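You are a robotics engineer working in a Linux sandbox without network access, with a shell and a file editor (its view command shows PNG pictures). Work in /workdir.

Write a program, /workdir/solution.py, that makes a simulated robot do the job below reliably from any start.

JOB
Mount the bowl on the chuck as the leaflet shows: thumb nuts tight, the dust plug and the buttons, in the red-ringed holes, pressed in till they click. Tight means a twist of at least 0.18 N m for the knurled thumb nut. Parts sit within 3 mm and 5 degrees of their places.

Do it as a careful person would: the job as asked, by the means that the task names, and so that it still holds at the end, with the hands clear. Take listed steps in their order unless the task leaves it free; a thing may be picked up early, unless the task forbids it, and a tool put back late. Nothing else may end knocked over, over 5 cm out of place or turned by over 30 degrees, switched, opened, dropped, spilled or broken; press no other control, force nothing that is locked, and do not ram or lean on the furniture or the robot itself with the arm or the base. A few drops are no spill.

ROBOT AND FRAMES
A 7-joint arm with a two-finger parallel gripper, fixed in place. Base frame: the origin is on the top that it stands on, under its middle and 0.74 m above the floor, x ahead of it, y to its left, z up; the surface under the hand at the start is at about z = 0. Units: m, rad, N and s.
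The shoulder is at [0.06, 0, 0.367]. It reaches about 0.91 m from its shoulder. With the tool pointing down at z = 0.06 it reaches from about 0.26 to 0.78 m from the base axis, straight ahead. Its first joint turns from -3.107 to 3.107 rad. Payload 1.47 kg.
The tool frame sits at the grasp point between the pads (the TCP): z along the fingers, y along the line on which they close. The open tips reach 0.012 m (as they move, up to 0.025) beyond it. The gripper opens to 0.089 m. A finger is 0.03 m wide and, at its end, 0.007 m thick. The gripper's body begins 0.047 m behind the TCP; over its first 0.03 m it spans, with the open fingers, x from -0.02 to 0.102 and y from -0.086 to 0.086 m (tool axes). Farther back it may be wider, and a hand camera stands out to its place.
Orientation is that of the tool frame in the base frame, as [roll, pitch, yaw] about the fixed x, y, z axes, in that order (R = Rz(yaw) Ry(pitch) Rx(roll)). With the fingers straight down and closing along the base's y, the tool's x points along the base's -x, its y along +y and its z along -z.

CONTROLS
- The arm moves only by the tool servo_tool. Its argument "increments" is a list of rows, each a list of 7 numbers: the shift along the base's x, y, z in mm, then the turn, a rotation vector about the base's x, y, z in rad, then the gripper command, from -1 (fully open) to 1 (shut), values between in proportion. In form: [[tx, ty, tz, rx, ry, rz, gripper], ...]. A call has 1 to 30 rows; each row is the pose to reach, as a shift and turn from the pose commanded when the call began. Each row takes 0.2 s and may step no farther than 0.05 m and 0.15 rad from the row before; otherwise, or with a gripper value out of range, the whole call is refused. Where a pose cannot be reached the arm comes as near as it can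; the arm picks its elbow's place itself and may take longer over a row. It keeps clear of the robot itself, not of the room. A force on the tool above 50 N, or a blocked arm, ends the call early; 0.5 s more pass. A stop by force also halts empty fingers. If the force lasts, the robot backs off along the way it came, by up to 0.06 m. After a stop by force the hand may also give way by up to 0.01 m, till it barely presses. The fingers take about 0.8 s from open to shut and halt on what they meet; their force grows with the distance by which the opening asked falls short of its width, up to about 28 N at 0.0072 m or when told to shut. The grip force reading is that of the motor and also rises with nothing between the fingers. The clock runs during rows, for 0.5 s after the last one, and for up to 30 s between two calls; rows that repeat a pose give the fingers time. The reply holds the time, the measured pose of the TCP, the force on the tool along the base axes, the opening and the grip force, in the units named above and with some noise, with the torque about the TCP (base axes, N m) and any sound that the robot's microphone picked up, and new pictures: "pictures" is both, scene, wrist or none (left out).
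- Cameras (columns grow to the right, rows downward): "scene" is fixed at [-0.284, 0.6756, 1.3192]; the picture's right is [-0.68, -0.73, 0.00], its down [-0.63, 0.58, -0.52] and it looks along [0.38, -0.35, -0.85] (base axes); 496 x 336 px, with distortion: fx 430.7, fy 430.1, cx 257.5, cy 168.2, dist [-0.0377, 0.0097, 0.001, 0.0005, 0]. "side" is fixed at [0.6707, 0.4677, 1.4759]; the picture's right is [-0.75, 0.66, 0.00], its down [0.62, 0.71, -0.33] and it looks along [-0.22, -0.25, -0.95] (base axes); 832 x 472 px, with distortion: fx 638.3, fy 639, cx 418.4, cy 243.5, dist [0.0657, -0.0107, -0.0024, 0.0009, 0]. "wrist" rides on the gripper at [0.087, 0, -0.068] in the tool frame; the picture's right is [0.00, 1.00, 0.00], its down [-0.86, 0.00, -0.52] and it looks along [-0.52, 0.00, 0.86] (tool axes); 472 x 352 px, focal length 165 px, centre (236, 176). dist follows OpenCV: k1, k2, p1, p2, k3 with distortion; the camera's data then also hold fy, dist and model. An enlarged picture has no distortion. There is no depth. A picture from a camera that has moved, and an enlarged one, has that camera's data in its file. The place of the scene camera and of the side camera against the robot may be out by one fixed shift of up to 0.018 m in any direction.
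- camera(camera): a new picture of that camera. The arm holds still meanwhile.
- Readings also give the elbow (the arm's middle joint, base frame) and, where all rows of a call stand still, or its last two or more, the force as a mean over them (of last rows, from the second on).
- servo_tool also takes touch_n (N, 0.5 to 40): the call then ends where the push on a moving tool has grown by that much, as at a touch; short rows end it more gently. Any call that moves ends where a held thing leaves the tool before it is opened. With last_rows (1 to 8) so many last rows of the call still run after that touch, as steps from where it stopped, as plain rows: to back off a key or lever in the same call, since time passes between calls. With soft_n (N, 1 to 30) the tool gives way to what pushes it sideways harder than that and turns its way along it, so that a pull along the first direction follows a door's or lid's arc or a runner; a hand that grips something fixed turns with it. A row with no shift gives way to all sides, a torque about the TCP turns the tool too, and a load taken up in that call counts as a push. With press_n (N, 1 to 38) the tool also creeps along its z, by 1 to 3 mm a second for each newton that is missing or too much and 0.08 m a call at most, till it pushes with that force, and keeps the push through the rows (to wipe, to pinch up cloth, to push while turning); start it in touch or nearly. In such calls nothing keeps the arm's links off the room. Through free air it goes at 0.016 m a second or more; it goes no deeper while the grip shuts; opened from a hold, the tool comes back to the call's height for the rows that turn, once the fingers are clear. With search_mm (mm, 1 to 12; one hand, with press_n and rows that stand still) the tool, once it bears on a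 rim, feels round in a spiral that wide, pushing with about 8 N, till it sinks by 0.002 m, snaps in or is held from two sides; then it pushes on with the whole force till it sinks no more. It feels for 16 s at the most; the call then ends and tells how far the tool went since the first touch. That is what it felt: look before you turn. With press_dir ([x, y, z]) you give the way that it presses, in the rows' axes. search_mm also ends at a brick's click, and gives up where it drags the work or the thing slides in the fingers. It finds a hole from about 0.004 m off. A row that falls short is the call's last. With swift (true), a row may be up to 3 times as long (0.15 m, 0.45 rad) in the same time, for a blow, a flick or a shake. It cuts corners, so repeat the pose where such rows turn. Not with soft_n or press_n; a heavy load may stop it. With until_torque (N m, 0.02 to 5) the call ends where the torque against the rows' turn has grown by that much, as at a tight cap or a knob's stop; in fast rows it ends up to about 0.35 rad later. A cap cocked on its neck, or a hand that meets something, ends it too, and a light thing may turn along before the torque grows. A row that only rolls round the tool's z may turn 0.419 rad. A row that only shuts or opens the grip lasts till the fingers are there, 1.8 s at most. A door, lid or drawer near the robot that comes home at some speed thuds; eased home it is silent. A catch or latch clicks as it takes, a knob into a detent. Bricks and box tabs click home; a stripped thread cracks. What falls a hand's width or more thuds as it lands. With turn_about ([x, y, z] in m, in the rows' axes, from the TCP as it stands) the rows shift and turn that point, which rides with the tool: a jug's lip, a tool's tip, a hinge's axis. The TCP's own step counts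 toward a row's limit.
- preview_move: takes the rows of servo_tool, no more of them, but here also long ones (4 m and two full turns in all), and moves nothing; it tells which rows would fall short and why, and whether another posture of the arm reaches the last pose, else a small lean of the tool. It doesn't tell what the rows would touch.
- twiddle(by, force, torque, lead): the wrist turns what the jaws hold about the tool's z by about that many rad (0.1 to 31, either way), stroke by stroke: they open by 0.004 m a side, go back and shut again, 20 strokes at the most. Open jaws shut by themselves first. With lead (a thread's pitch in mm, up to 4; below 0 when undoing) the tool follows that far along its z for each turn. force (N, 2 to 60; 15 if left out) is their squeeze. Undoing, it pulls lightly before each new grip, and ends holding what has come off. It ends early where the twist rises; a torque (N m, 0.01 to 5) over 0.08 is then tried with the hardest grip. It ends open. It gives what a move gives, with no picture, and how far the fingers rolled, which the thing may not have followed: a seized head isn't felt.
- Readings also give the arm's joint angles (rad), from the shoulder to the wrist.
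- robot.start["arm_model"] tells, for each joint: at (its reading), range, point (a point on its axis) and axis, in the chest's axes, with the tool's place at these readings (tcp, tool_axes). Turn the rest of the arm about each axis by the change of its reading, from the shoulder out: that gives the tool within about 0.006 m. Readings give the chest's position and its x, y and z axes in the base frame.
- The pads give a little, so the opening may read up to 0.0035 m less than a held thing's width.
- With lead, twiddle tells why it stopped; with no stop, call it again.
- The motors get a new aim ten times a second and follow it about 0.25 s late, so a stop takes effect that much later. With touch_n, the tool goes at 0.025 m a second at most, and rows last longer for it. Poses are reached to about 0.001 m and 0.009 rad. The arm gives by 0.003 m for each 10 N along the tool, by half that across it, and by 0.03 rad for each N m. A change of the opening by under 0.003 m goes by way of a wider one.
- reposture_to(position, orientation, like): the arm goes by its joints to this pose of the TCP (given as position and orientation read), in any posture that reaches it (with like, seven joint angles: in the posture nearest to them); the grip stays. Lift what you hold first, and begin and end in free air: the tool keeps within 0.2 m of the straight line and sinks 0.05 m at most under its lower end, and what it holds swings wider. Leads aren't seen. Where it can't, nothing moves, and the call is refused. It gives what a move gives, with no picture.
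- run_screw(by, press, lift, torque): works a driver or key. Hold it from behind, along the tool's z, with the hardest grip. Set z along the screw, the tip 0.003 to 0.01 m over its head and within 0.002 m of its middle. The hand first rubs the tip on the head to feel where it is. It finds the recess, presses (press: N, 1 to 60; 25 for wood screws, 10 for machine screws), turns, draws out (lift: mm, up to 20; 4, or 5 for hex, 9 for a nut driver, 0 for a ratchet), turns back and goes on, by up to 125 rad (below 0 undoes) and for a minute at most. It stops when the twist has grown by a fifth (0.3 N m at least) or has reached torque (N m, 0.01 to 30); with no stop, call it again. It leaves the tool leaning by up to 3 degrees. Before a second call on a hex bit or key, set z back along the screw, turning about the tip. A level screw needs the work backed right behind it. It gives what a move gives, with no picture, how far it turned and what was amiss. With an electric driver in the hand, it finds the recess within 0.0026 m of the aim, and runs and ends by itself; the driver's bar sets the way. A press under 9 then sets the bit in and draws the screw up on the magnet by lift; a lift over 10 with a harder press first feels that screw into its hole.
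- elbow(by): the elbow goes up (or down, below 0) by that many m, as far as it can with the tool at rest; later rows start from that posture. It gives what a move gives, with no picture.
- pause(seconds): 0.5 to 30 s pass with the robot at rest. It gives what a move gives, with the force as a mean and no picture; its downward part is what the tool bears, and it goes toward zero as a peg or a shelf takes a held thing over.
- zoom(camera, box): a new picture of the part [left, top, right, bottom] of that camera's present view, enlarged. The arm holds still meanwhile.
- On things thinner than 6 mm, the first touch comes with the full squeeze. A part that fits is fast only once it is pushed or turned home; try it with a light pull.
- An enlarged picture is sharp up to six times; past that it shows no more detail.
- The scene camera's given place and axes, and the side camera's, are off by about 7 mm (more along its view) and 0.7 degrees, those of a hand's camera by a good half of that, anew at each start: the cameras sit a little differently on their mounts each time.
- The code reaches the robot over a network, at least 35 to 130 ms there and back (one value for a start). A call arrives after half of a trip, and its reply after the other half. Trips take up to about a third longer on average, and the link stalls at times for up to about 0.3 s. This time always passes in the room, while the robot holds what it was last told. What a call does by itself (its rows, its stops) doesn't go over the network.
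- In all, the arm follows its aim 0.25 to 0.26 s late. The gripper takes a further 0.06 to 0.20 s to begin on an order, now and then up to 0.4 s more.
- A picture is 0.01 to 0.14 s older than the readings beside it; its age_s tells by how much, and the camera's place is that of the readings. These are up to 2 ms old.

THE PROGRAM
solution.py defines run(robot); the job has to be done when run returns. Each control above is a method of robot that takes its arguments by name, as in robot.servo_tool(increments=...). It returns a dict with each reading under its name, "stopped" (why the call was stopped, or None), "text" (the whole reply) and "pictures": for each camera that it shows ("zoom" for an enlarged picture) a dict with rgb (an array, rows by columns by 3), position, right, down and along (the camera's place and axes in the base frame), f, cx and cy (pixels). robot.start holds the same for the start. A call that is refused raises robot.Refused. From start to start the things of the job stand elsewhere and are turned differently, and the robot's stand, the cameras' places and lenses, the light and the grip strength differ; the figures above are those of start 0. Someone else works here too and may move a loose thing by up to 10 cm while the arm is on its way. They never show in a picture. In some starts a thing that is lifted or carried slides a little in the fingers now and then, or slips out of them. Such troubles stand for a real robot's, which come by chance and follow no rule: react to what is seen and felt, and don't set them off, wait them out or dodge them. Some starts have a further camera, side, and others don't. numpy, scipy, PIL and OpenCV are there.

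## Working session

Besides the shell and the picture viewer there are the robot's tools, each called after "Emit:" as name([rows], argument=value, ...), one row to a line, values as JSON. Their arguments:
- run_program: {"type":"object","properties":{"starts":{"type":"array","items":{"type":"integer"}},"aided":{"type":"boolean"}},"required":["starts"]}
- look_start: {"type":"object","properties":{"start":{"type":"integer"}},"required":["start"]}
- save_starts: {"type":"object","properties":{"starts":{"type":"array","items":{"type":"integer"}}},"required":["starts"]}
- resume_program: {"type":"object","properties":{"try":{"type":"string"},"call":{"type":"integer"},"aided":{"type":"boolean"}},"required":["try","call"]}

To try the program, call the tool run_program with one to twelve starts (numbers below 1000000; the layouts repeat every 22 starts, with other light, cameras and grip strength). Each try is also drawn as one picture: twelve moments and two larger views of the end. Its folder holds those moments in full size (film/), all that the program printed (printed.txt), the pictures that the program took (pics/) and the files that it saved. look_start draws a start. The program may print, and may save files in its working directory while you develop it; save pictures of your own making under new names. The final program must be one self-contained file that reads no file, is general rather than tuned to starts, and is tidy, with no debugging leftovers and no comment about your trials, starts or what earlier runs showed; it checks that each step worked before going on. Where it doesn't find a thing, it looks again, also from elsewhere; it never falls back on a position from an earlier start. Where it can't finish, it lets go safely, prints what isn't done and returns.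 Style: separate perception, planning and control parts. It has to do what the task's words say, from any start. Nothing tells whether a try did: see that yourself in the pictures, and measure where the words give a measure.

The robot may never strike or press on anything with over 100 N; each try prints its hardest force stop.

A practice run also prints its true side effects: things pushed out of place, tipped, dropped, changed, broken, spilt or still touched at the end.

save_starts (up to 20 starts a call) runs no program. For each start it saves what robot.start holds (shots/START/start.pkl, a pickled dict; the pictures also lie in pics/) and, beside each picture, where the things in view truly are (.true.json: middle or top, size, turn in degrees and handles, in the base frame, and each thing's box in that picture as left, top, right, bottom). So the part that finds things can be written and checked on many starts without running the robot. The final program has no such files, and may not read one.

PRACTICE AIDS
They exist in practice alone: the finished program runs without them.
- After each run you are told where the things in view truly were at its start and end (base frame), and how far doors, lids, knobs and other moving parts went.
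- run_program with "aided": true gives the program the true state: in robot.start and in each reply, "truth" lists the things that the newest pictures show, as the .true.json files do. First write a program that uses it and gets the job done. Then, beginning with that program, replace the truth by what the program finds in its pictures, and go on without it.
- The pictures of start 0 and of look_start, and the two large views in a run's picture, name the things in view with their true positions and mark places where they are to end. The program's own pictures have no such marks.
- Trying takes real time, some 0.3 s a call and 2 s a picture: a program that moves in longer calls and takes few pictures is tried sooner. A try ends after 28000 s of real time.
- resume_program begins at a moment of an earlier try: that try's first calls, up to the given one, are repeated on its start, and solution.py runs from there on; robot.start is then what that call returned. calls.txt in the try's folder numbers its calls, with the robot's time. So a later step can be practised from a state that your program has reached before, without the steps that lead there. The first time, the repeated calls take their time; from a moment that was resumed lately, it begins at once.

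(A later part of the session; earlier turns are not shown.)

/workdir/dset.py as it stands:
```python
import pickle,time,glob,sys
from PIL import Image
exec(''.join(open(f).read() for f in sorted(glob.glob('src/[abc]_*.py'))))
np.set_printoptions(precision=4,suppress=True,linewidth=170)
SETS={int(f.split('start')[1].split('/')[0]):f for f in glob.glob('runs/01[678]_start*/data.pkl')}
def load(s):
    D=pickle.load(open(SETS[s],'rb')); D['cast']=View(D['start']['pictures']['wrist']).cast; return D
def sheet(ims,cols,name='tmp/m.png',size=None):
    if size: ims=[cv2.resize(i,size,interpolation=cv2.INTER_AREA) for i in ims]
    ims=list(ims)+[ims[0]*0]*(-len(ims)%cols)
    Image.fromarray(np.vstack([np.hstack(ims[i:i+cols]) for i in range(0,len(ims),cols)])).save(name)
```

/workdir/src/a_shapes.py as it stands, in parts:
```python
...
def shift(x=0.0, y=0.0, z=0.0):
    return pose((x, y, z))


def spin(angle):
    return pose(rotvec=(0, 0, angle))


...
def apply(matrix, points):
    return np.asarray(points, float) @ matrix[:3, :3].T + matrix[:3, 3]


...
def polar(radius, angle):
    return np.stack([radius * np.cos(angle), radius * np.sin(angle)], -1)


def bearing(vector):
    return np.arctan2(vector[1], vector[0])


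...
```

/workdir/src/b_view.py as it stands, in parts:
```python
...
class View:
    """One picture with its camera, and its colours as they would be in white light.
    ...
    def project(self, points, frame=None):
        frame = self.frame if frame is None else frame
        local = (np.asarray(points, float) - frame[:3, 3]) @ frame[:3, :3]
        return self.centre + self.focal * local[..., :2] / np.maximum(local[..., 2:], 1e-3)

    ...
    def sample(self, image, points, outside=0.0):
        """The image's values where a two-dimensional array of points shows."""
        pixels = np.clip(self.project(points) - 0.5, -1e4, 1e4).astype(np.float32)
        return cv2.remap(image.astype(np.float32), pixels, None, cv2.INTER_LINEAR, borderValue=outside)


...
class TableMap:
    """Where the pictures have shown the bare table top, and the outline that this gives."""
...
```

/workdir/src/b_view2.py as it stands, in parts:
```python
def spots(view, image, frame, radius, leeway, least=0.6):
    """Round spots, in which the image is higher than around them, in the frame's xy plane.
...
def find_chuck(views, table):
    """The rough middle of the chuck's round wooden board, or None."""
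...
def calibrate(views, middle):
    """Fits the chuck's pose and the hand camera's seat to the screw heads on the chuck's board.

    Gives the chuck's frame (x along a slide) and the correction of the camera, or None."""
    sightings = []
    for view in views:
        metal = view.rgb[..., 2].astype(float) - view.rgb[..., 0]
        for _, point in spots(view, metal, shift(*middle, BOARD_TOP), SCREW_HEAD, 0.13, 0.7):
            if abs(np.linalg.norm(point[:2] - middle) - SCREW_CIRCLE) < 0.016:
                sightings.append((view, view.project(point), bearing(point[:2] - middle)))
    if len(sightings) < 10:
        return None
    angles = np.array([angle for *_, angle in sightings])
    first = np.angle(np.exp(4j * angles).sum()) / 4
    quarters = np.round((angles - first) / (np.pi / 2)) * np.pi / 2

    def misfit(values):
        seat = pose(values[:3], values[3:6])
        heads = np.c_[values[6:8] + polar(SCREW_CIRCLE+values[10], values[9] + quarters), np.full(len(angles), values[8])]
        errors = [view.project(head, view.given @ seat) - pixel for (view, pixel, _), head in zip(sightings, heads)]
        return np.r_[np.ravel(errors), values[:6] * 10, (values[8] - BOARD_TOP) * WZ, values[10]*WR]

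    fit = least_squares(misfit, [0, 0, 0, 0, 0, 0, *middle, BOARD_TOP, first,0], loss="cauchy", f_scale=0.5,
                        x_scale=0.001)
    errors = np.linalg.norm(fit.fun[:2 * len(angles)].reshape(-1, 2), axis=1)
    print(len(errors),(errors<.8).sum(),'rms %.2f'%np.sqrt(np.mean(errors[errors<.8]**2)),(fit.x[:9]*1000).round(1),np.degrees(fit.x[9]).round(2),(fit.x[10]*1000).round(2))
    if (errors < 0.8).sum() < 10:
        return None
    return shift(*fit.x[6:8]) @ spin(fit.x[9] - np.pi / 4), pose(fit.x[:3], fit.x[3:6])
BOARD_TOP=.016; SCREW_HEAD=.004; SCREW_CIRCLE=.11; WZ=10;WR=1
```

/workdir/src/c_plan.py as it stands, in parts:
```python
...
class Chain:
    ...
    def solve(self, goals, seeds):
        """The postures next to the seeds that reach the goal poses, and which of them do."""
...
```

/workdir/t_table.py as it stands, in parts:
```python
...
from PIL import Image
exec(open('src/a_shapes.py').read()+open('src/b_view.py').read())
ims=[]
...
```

```bash
cd /workdir && cat > t2.py <<'EOF'
from dset import *
import dset
dset.WR=1e5
for s in sorted(SETS):
    D=load(s); S=[View(p,D['cast']) for tag,p,*_ in D['shots'] if tag=='survey']; tm=TableMap(S+[View(p) for p in D['start']['pictures'].values()])
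    m=find_chuck(S,tm); V=[View(p,D['cast']) for tag,p,*_ in D['shots'] if tag=='chuck']
    print(s,end=' '); C,seat=calibrate(V+S,m); out=[]
    for tag,p,T,w,q in D['shots']:
        if tag[0]=='part' and tag[1]['tilt']==0 and tag[1]['name'] in('rubber button','knurled thumb nut'):
            v=View(p,D['cast']); v.frame=v.given@seat; t=tag[1]; nut='nut' in t['name']
            X=np.array([*t['centre'][:2],.018 if nut else .029])
            f=spots(v,-v.light if nut else v.light,shift(*X),.0036 if nut else .0042,.005,.5)
            if f: out.append((X,v.position,f[0][1]))
    for (X,c1,p1),(X2,c2,p2) in zip(out,out[1:]):
        if np.allclose(X,X2):
            d1=(p1-c1)/np.linalg.norm(p1-c1); d2=(p2-c2)/np.linalg.norm(p2-c2); A=[np.eye(3)-np.outer(d,d) for d in(d1,d2)]
            P=np.linalg.solve(A[0]+A[1],A[0]@c1+A[1]@c2); print('     ',X,'top',((p1-X)*1e3)[:2].round(1),'obl',((p2-X)*1e3)[:2].round(1),'tri',((P-X)*1e3).round(1))
EOF
python t2.py
```

```text
0 60 52 rms 0.20 [  0.8   5.6   3.    0.5   2.5  -0.6 328.8  71.3  17.1] 44.94 0.0
      [ 0.337 -0.069  0.029] top [-1.4  0.8] obl [-0.9  0.1] tri [-1.2  0.9  3.7]
      [0.506 0.011 0.029] top [-0.9  1.3] obl [-0.3  0.6] tri [-1.   1.3  1.6]
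      [0.53  0.07  0.018] top [-1.   0.8] obl [-1.1  0.5] tri [-1.1  0.8  0.9]
1 51 47 rms 0.21 [ -0.7  -0.    5.7   4.4   6.7  -3.  330.5 -78.7  16.9] -45.04 0.0
      [ 0.624 -0.31   0.018] top [1.  0.9] obl [0.5 0.9] tri [1.1 0.9 1. ]
      [ 0.458 -0.15   0.029] top [0.3 1.2] obl [0.  0.9] tri [ 0.2  1.1 -0.3]
      [ 0.087 -0.511  0.029] top [0.5 1.7] obl [0.6 1.3] tri [0.6 1.6 0.5]
      [ 0.464 -0.015  0.018] top [1.2 0.6] obl [0.8 0.7] tri [1.1 0.7 0.5]
2 50 45 rms 0.23 [   0.1   -0.8    4.7    4.7    1.7   -1.2  279.4 -180.7   16.8] -44.99 -0.0
      [ 0.42  -0.085  0.018] top [-0.9 -0.8] obl [-0.7 -0.2] tri [-0.9 -0.5  0.6]
      [ 0.258 -0.465  0.029] top [-1.  -0.8] obl [-0.6 -0.5] tri [-1.  -0.6  0.7]
      [ 0.457 -0.374  0.018] top [-1.2 -0.4] obl [-1.3 -0.4] tri [-1.3 -0.4  0.1]
      [ 0.375 -0.337  0.029] top [-0.9 -0.5] obl [-1.4  0. ] tri [-1.1 -0.6  1.1]
4 53 51 rms 0.17 [ -3.6   2.6  -2.4  -2.   -3.5   0.3 330.5  69.2  16.8] 44.99 0.0
      [ 0.639 -0.235  0.018] top [ 0.5 -1. ] obl [-0.3 -0.6] tri [ 0.6 -1.   1.7]
      [ 0.354 -0.128  0.029] top [ 0.3 -0.7] obl [ 0.7 -0.4] tri [ 0.4 -0.8  0.7]
      [ 0.052 -0.25   0.029] top [ 0.3 -0.7] obl [ 0.9 -1. ] tri [ 0.3 -0.7  1.2]
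      [ 0.493 -0.026  0.018] top [ 1.  -0.2] obl [ 0.9 -0.6] tri [ 0.9 -0.4  0.3]
5 51 50 rms 0.25 [ -2.2  -2.9  -1.6   6.6  -5.   -0.1 328.6 -30.1  16.3] -45.01 0.0
      [ 0.507 -0.137  0.018] top [-1.1  0.7] obl [-1.4  0.8] tri [-1.3  0.6 -0.4]
      [ 0.486 -0.206  0.029] top [-1.3  0.8] obl [-1.6 -0.2] tri [-1.5  0.9  1.6]
      [ 0.229 -0.529  0.029] top [-1.   0.7] obl [-1.3  1.1] tri [-1.   0.6  0.8]
      [ 0.371 -0.489  0.018] top [-0.5 -0.1] obl [-0.8 -0. ] tri [-0.7 -0.1  0. ]
6 52 47 rms 0.29 [  4.2  -0.7   3.3  -5.4 -11.6   2.7 329.5 168.9  16.2] -44.96 -0.0
      [ 0.074 -0.26   0.029] top [-0.8 -0.3] obl [-0.5 -0.6] tri [-0.6 -0.4  0.2]
      [ 0.534 -0.003  0.029] top [-1.1 -0.8] obl [-0.9 -0.6] tri [-1.  -0.7 -0.1]
7 56 50 rms 0.29 [  2.6  -0.1  -2.6   4.7   4.6 -10.1 329.1  69.8  16.8] 45.01 0.0
      [0.451 0.174 0.018] top [-0.4 -0.3] obl [-1. -0.] tri [-0.6 -0.1  0.2]
      [ 0.065 -0.313  0.029] top [-1.4  0.3] obl [-0.8  0. ] tri [-1.5  0.3  1.1]
      [ 0.396 -0.277  0.029] top [-1.2  0.1] obl [-1.7  0.7] tri [-1.1  0.1  1.4]
      [ 0.465 -0.07   0.018] top [-0.8 -0.2] obl [-0.9 -0.4] tri [-0.9 -0.2  0.2]
10 45 40 rms 0.18 [  1.    1.2   1.6   0.3   4.3  -0.7 228.9 330.7  17.3] 45.03 -0.0
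      [0.38  0.409 0.018] top [-0.2  0.6] obl [-1.5  0.5] tri [-0.3  0.7  1.9]
      [0.488 0.087 0.029] top [-0.9  0.3] obl [-0.6  1.1] tri [-0.9  0.3  1.5]
      [0.285 0.53  0.018] top [-0.6  0.7] obl [-0.6  1.2] tri [-0.6  0.9  0. ]
      [0.598 0.155 0.029] top [-0.7  0.4] obl [-0.2  0.2] tri [-0.8  0.4  0.9]
12 54 46 rms 0.28 [  2.7   1.7  -4.2   0.3   4.9  -0.8 254.7 211.2  16.6] 0.07 0.0
      [ 0.586 -0.211  0.029] top [-0.2 -0.9] obl [-0.1 -0.6] tri [-0.2 -0.8 -0.3]
      [0.482 0.157 0.018] top [-0. -1.] obl [-1.3 -0.3] tri [-0.1 -1.3 -2.7]
14 47 40 rms 0.18 [  2.6  -0.3   4.7   0.5  -5.2   5.  330.5 330.3  17.1] 45.05 -0.0
      [0.654 0.372 0.018] top [0.7 0.4] obl [0.5 0.1] tri [ 0.6  0.3 -0.1]
      [0.621 0.025 0.029] top [0.  0.6] obl [0.3 1.3] tri [-0.1  0.7  1.1]
      [0.841 0.202 0.029] top [ 0.8 -0.1] obl [-0.1 -0.3] tri [ 0.3 -0.2  1.6]
      [0.373 0.619 0.018] top [0.6 0.5] obl [0.5 0.5] tri [0.5 0.5 0.3]
16 53 49 rms 0.16 [ -0.4   1.8  -7.3   0.3   3.9  -5.9 280.5 -30.6  16.9] 44.95 -0.0
      [ 0.068 -0.262  0.018] top [ 1.1 -0.6] obl [ 0.6 -0.8] tri [ 1.  -0.5  0.7]
      [ 0.262 -0.188  0.029] top [ 0.2 -1.2] obl [ 0.1 -0.2] tri [ 0.1 -1.1  1.5]
      [ 0.283 -0.493  0.029] top [ 0.7 -0.7] obl [ 0.6 -0.2] tri [ 0.7 -0.8  1. ]
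      [ 0.509 -0.127  0.018] top [ 0.9 -0.9] obl [ 1.5 -1.1] tri [ 1.  -0.7  1. ]
```

```bash
cd /workdir && python - <<'EOF'
s=open('src/b_view2.py').read()
s=s.replace("SCREW_CIRCLE+values[10]","SCREW_CIRCLE").replace("(values[8] - BOARD_TOP) * WZ, values[10]*WR]","(values[8] - BOARD_TOP) * 100]").replace("first,0]","first]")
s=s[:s.index("    print(len(errors)")]+s[s.index("    if (errors < 0.8).sum() < 10"):s.index("BOARD_TOP=.016")]
open('src/b_view2.py','w').write(s)
s=open('src/a_shapes.py').read()
s+='''

# The chuck, about its middle on the table, with x along a slide.
BOARD_RADIUS, BOARD_TOP = 0.125, 0.0167
SCREW_CIRCLE, SCREW_HEAD = 0.110, 0.004
CHUCK_FACE, SLIDE_TOP, JAW_TOP = 0.080, 0.088, 0.098
PIN_AT, STUD_AT, STUD_TOP = 0.024, 0.046, 0.110
'''
open('src/a_shapes.py','w').write(s)
EOF
cat >> dset.py <<'EOF'
def full(s):
    D=load(s); S=[View(p,D['cast']) for tag,p,*_ in D['shots'] if tag=='survey']; D['fixed']=[View(p) for k,p in D['start']['pictures'].items() if k!='wrist']
    tm=TableMap(S+D['fixed']); V=[View(p,D['cast']) for tag,p,*_ in D['shots'] if tag=='chuck']
    f=f'tmp/cal{s}.pkl'
    try: C,seat=pickle.load(open(f,'rb'))
    except: C,seat=calibrate(V+S,find_chuck(S,tm)); pickle.dump((C,seat),open(f,'wb'))
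    P=[(tag[1],View(p,D['cast']),T,w) for tag,p,T,w,q in D['shots'] if tag[0]=='part']
    for v in S+V+[p[1] for p in P]: v.frame=v.given@seat
    D.update(S=S,V=V,P=P,C=C,seat=seat,tm=TableMap(S+D['fixed'])); return D
EOF
cat > t1.py <<'EOF'
from dset import *
ims=[np.full((600,600,3),255,np.uint8) for _ in range(3)]
col={'table':(160,0,200),'rubber button':(0,0,0),'knurled thumb nut':(220,200,0),'red dust plug':(255,0,0),'upturned cherry bowl':(255,120,0),'bowl jaw':(0,150,255),'wood':(0,160,0)}
st={k:[] for k in col}; rng=np.random.default_rng(0)
def add(k,v,X):
    X=X[None]; f=np.stack([v.sample(i,X,np.nan)[0] for i in(v.red,v.blue,v.light)],1); st[k].append(f[~np.isnan(f).any(1)])
for s in sorted(SETS):
    D=full(s)
    for t,v,T,w in D['P']:
        c=np.array(t['centre']); a=rng.uniform(0,7,60); n=t['name']
        if t['tilt']: continue
        if n=='bowl jaw': add(n,v,c+np.c_[polar(.012*rng.random(60),a),np.full(60,.005)]); continue
        r=t['size'][0]/2; h=t['size'][2]
        add(n,v,np.c_[c[:2]+polar(r*(.72 if r<.05 else rng.uniform(0,.7,60)),a),np.full(60,h-.001 if r<.05 else .03)])
        if r<.05: add('table',v,np.c_[c[:2]+polar(r+.004,bearing(v.position-c)+rng.uniform(-1.5,1.5,60)),np.zeros(60)])
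    for v in D['V']: add('wood',v,apply(D['C'],np.c_[polar(.1,rng.uniform(.3,.6,30)),np.full(30,.0167)]))
for k in col:
    f=np.vstack(st[k]); print(k,[np.percentile(f[:,i],[1,10,50,90,99]).round(2) for i in range(3)])
    for r,b,l in f:
        cv2.circle(ims[0],(int(100+r*300),int(100-b*300)),1,col[k],-1)
        if k in('table','rubber button','bowl jaw'):
            cv2.circle(ims[1],(int(300+(r+b)*700),int(300-l*180)),1,col[k],-1); cv2.circle(ims[2],(int(300+r*1200),int(300-b*1200)),1,col[k],-1)
for i in ims[1:]: cv2.line(i,(300,0),(300,600),(200,200,200)); cv2.line(i,(0,300),(600,300),(200,200,200))
sheet(ims,3)
EOF
python t1.py
```

```text
table [array([0.1 , 0.11, 0.13, 0.18, 0.35]), array([-0.08,  0.03,  0.08,  0.1 ,  0.12]), array([-0.98, -0.57, -0.11, -0.01,  0.09])]
rubber button [array([-0.01, -0.  ,  0.02,  0.04,  0.08]), array([-0.19, -0.13, -0.07, -0.04, -0.02]), array([-1.44, -1.08, -0.73, -0.59, -0.51])]
knurled thumb nut [array([-0.01,  0.17,  0.22,  0.26,  0.27]), array([-1.09, -1.03, -0.88, -0.73, -0.34]), array([-0.65, -0.38, -0.12,  0.46,  0.97])]
red dust plug [array([0.79, 0.91, 1.04, 1.25, 1.28]), array([-0.35, -0.31, -0.18, -0.12, -0.09]), array([-0.53, -0.47, -0.24, -0.05,  0.01])]
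upturned cherry bowl [array([0.4 , 0.46, 0.5 , 0.53, 0.62]), array([-1.33, -1.04, -0.89, -0.64, -0.44]), array([-1.01, -0.5 , -0.18,  0.06,  0.22])]
bowl jaw [array([-0.01, -0.01,  0.01,  0.02,  0.03]), array([-0.11, -0.1 , -0.06, -0.04, -0.03]), array([0.06, 0.1 , 0.47, 0.64, 0.77])]
wood [array([0.23, 0.25, 0.28, 0.31, 0.32]), array([-0.64, -0.6 , -0.55, -0.51, -0.44]), array([-0.09,  0.  ,  0.21,  0.39,  0.48])]
```

View /workdir/tmp/m.png

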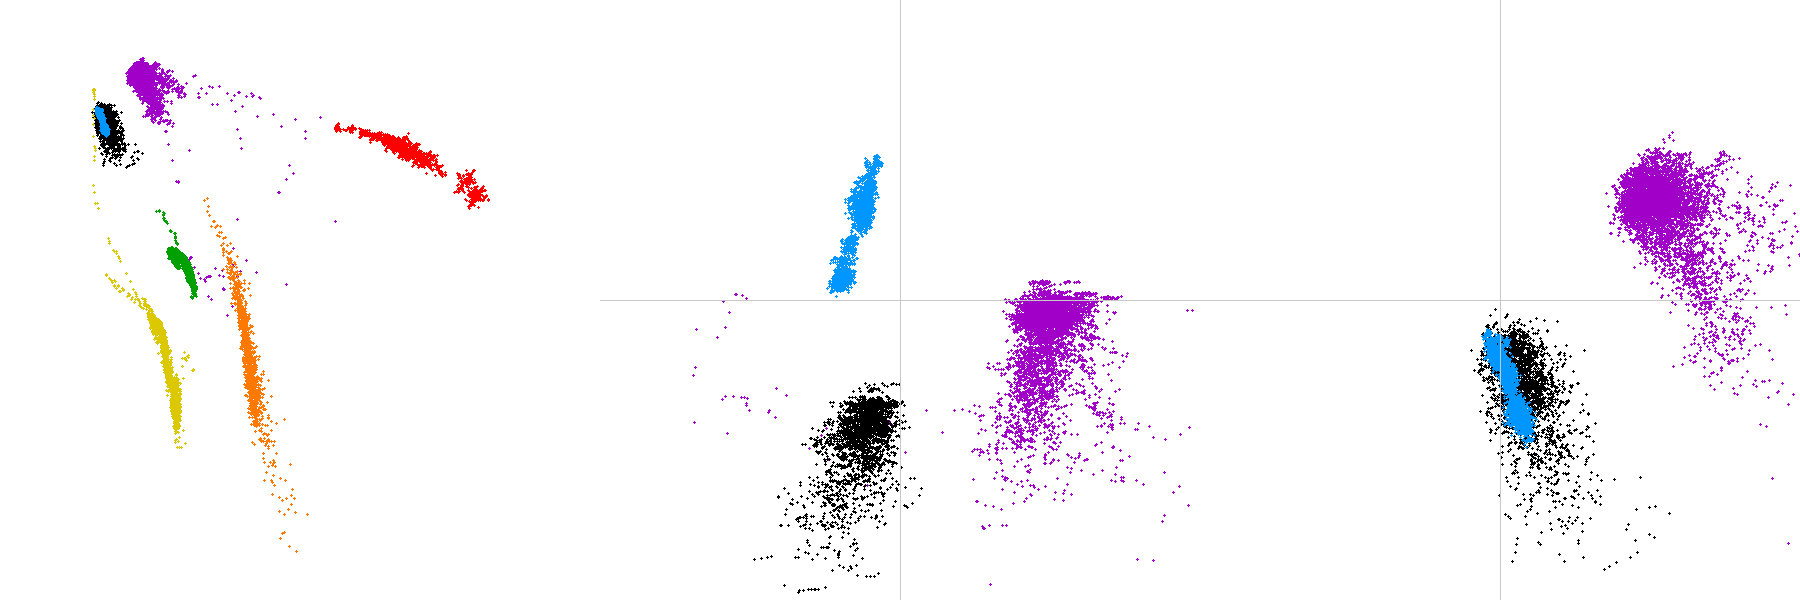

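```bash
cd /workdir && cat > t1.py <<'EOF'
from dset import *
ims=[]
D=full(5)
def draw(v,pts,col=(0,255,0),im=None):
    im=v.rgb.copy() if im is None else im
    cv2.polylines(im,[((v.project(pts)-.5)*16).astype(np.int32)],True,col,1,cv2.LINE_AA,4); return im
x0=.578; yc=.13
for v in D['S'][10:16:2]:
    im=draw(v,[(x0,yc-.2,0),(x0,yc+.2,0),(x0+.186,yc+.2,.266),(x0+.186,yc-.2,.266)]); ims.append(im)
for v in D['fixed']:
    ims.append(cv2.resize(draw(v,[(x0,yc-.2,0),(x0,yc+.2,0),(x0+.186,yc+.2,.266),(x0+.186,yc-.2,.266)]),(472,352)))
a=np.linspace(0,2*np.pi,48)
for s in (5,14,0):
  D=full(s)
  for t,v,T,w in D['P']:
    if 'cherry' in t['name']:
        im=v.rgb.copy(); c=np.array(t['centre'][:2])+{5:(-.0012,.0004),14:(.0005,.0003),0:(-.0011,.0011)}[s]
        for r,z in [(.078,0),(.076,.015),(.069,.03),(.055,.046),(.025,.059),(.025,.07)]: draw(v,np.c_[c+polar(r,a),np.full(48,z)],im=im)
        ims.append(im)
sheet(ims,4)
EOF
python t1.py
```

```text
(no output)
```

View /workdir/tmp/m.png

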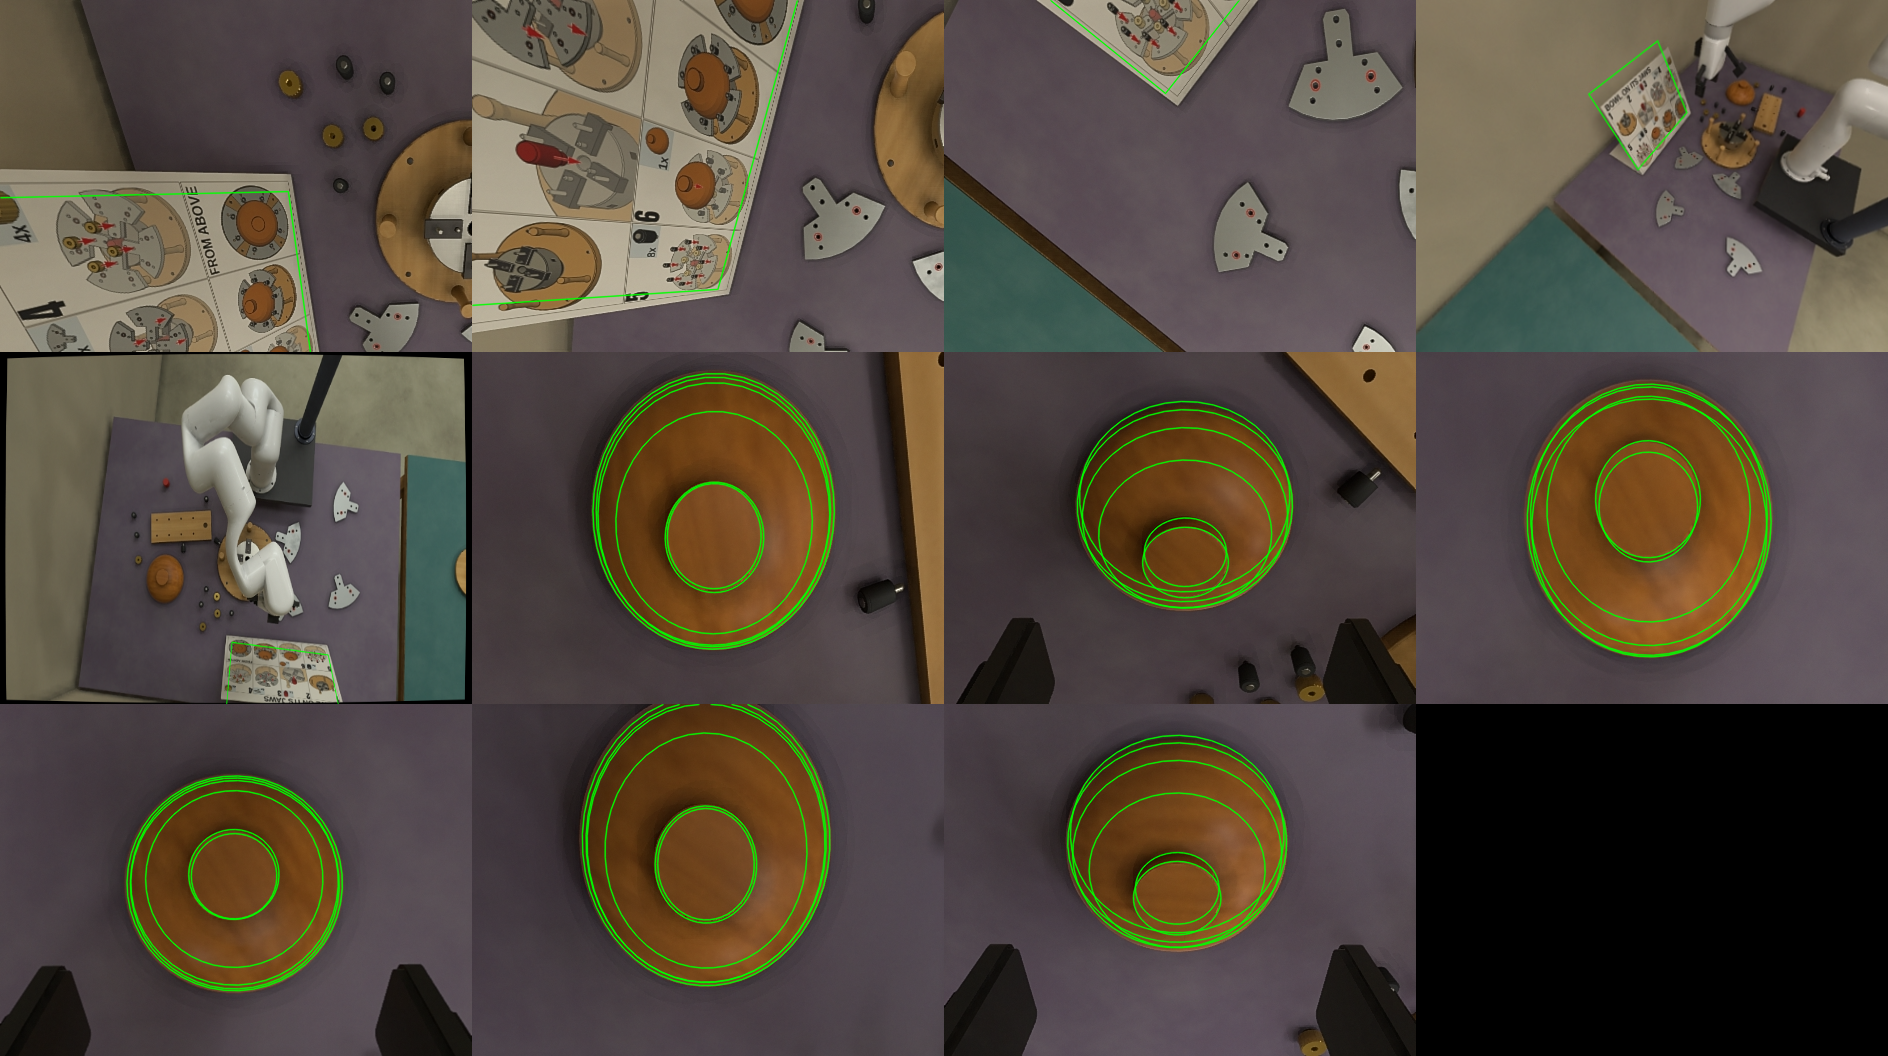

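```bash
cd /workdir && cat > t1.py <<'EOF'
from dset import *
from scipy.optimize import minimize
for s,x0 in ((5,(.57,.13,0)),(16,(.51,.19,0)),(12,(.22,.6,.78)),(6,(.57,.3,0))):
    D=full(s); V=D['S']+D['V']
    W=[cv2.GaussianBlur(np.where((v.red+.5*v.blue>.085)&(v.blue>-.1)&(v.red<.3),-1.,np.where((v.light>0)&(abs(v.red)<.1)&(v.blue>-.22),1.,0)).astype(np.float32),(0,0),1) for v in V]
    def cost(x):
        T=shift(x[0],x[1])@spin(x[2]); w=x[3]/2; Q=apply(T,[(0,-w,0),(0,w,0),(x[4]*.15,w,.15),(x[4]*.15,-w,.15)]); c=0
        for v,k in zip(V,W):
            if (((Q-v.position)@v.frame[:3,2])<.03).any(): continue
            m=np.zeros(k.shape,np.uint8); cv2.fillConvexPoly(m,((v.project(Q)-.5)*16).astype(np.int32),255,cv2.LINE_8,4); c-=k[m>0].sum()
        return c
    x=np.array([*x0,.44,.7]); r=minimize(cost,x,method='Nelder-Mead',options=dict(initial_simplex=np.vstack([x,x+np.diag([.01,.01,.05,.02,.1])]),maxfev=500)); print(s,r.x,np.degrees(np.arctan(r.x[4])))
EOF
python t1.py
```

```text
5 [0.5657 0.1234 0.0282 0.4405 1.9361] 62.68329772576425
16 [ 0.5132  0.1936 -0.0037  0.4687  2.4056] 67.42746406085878
12 [0.2291 0.5845 0.7564 0.4501 1.7908] 60.8200676461255
6 [0.5639 0.3034 0.051  0.4472 1.3645] 53.76263194184246
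```

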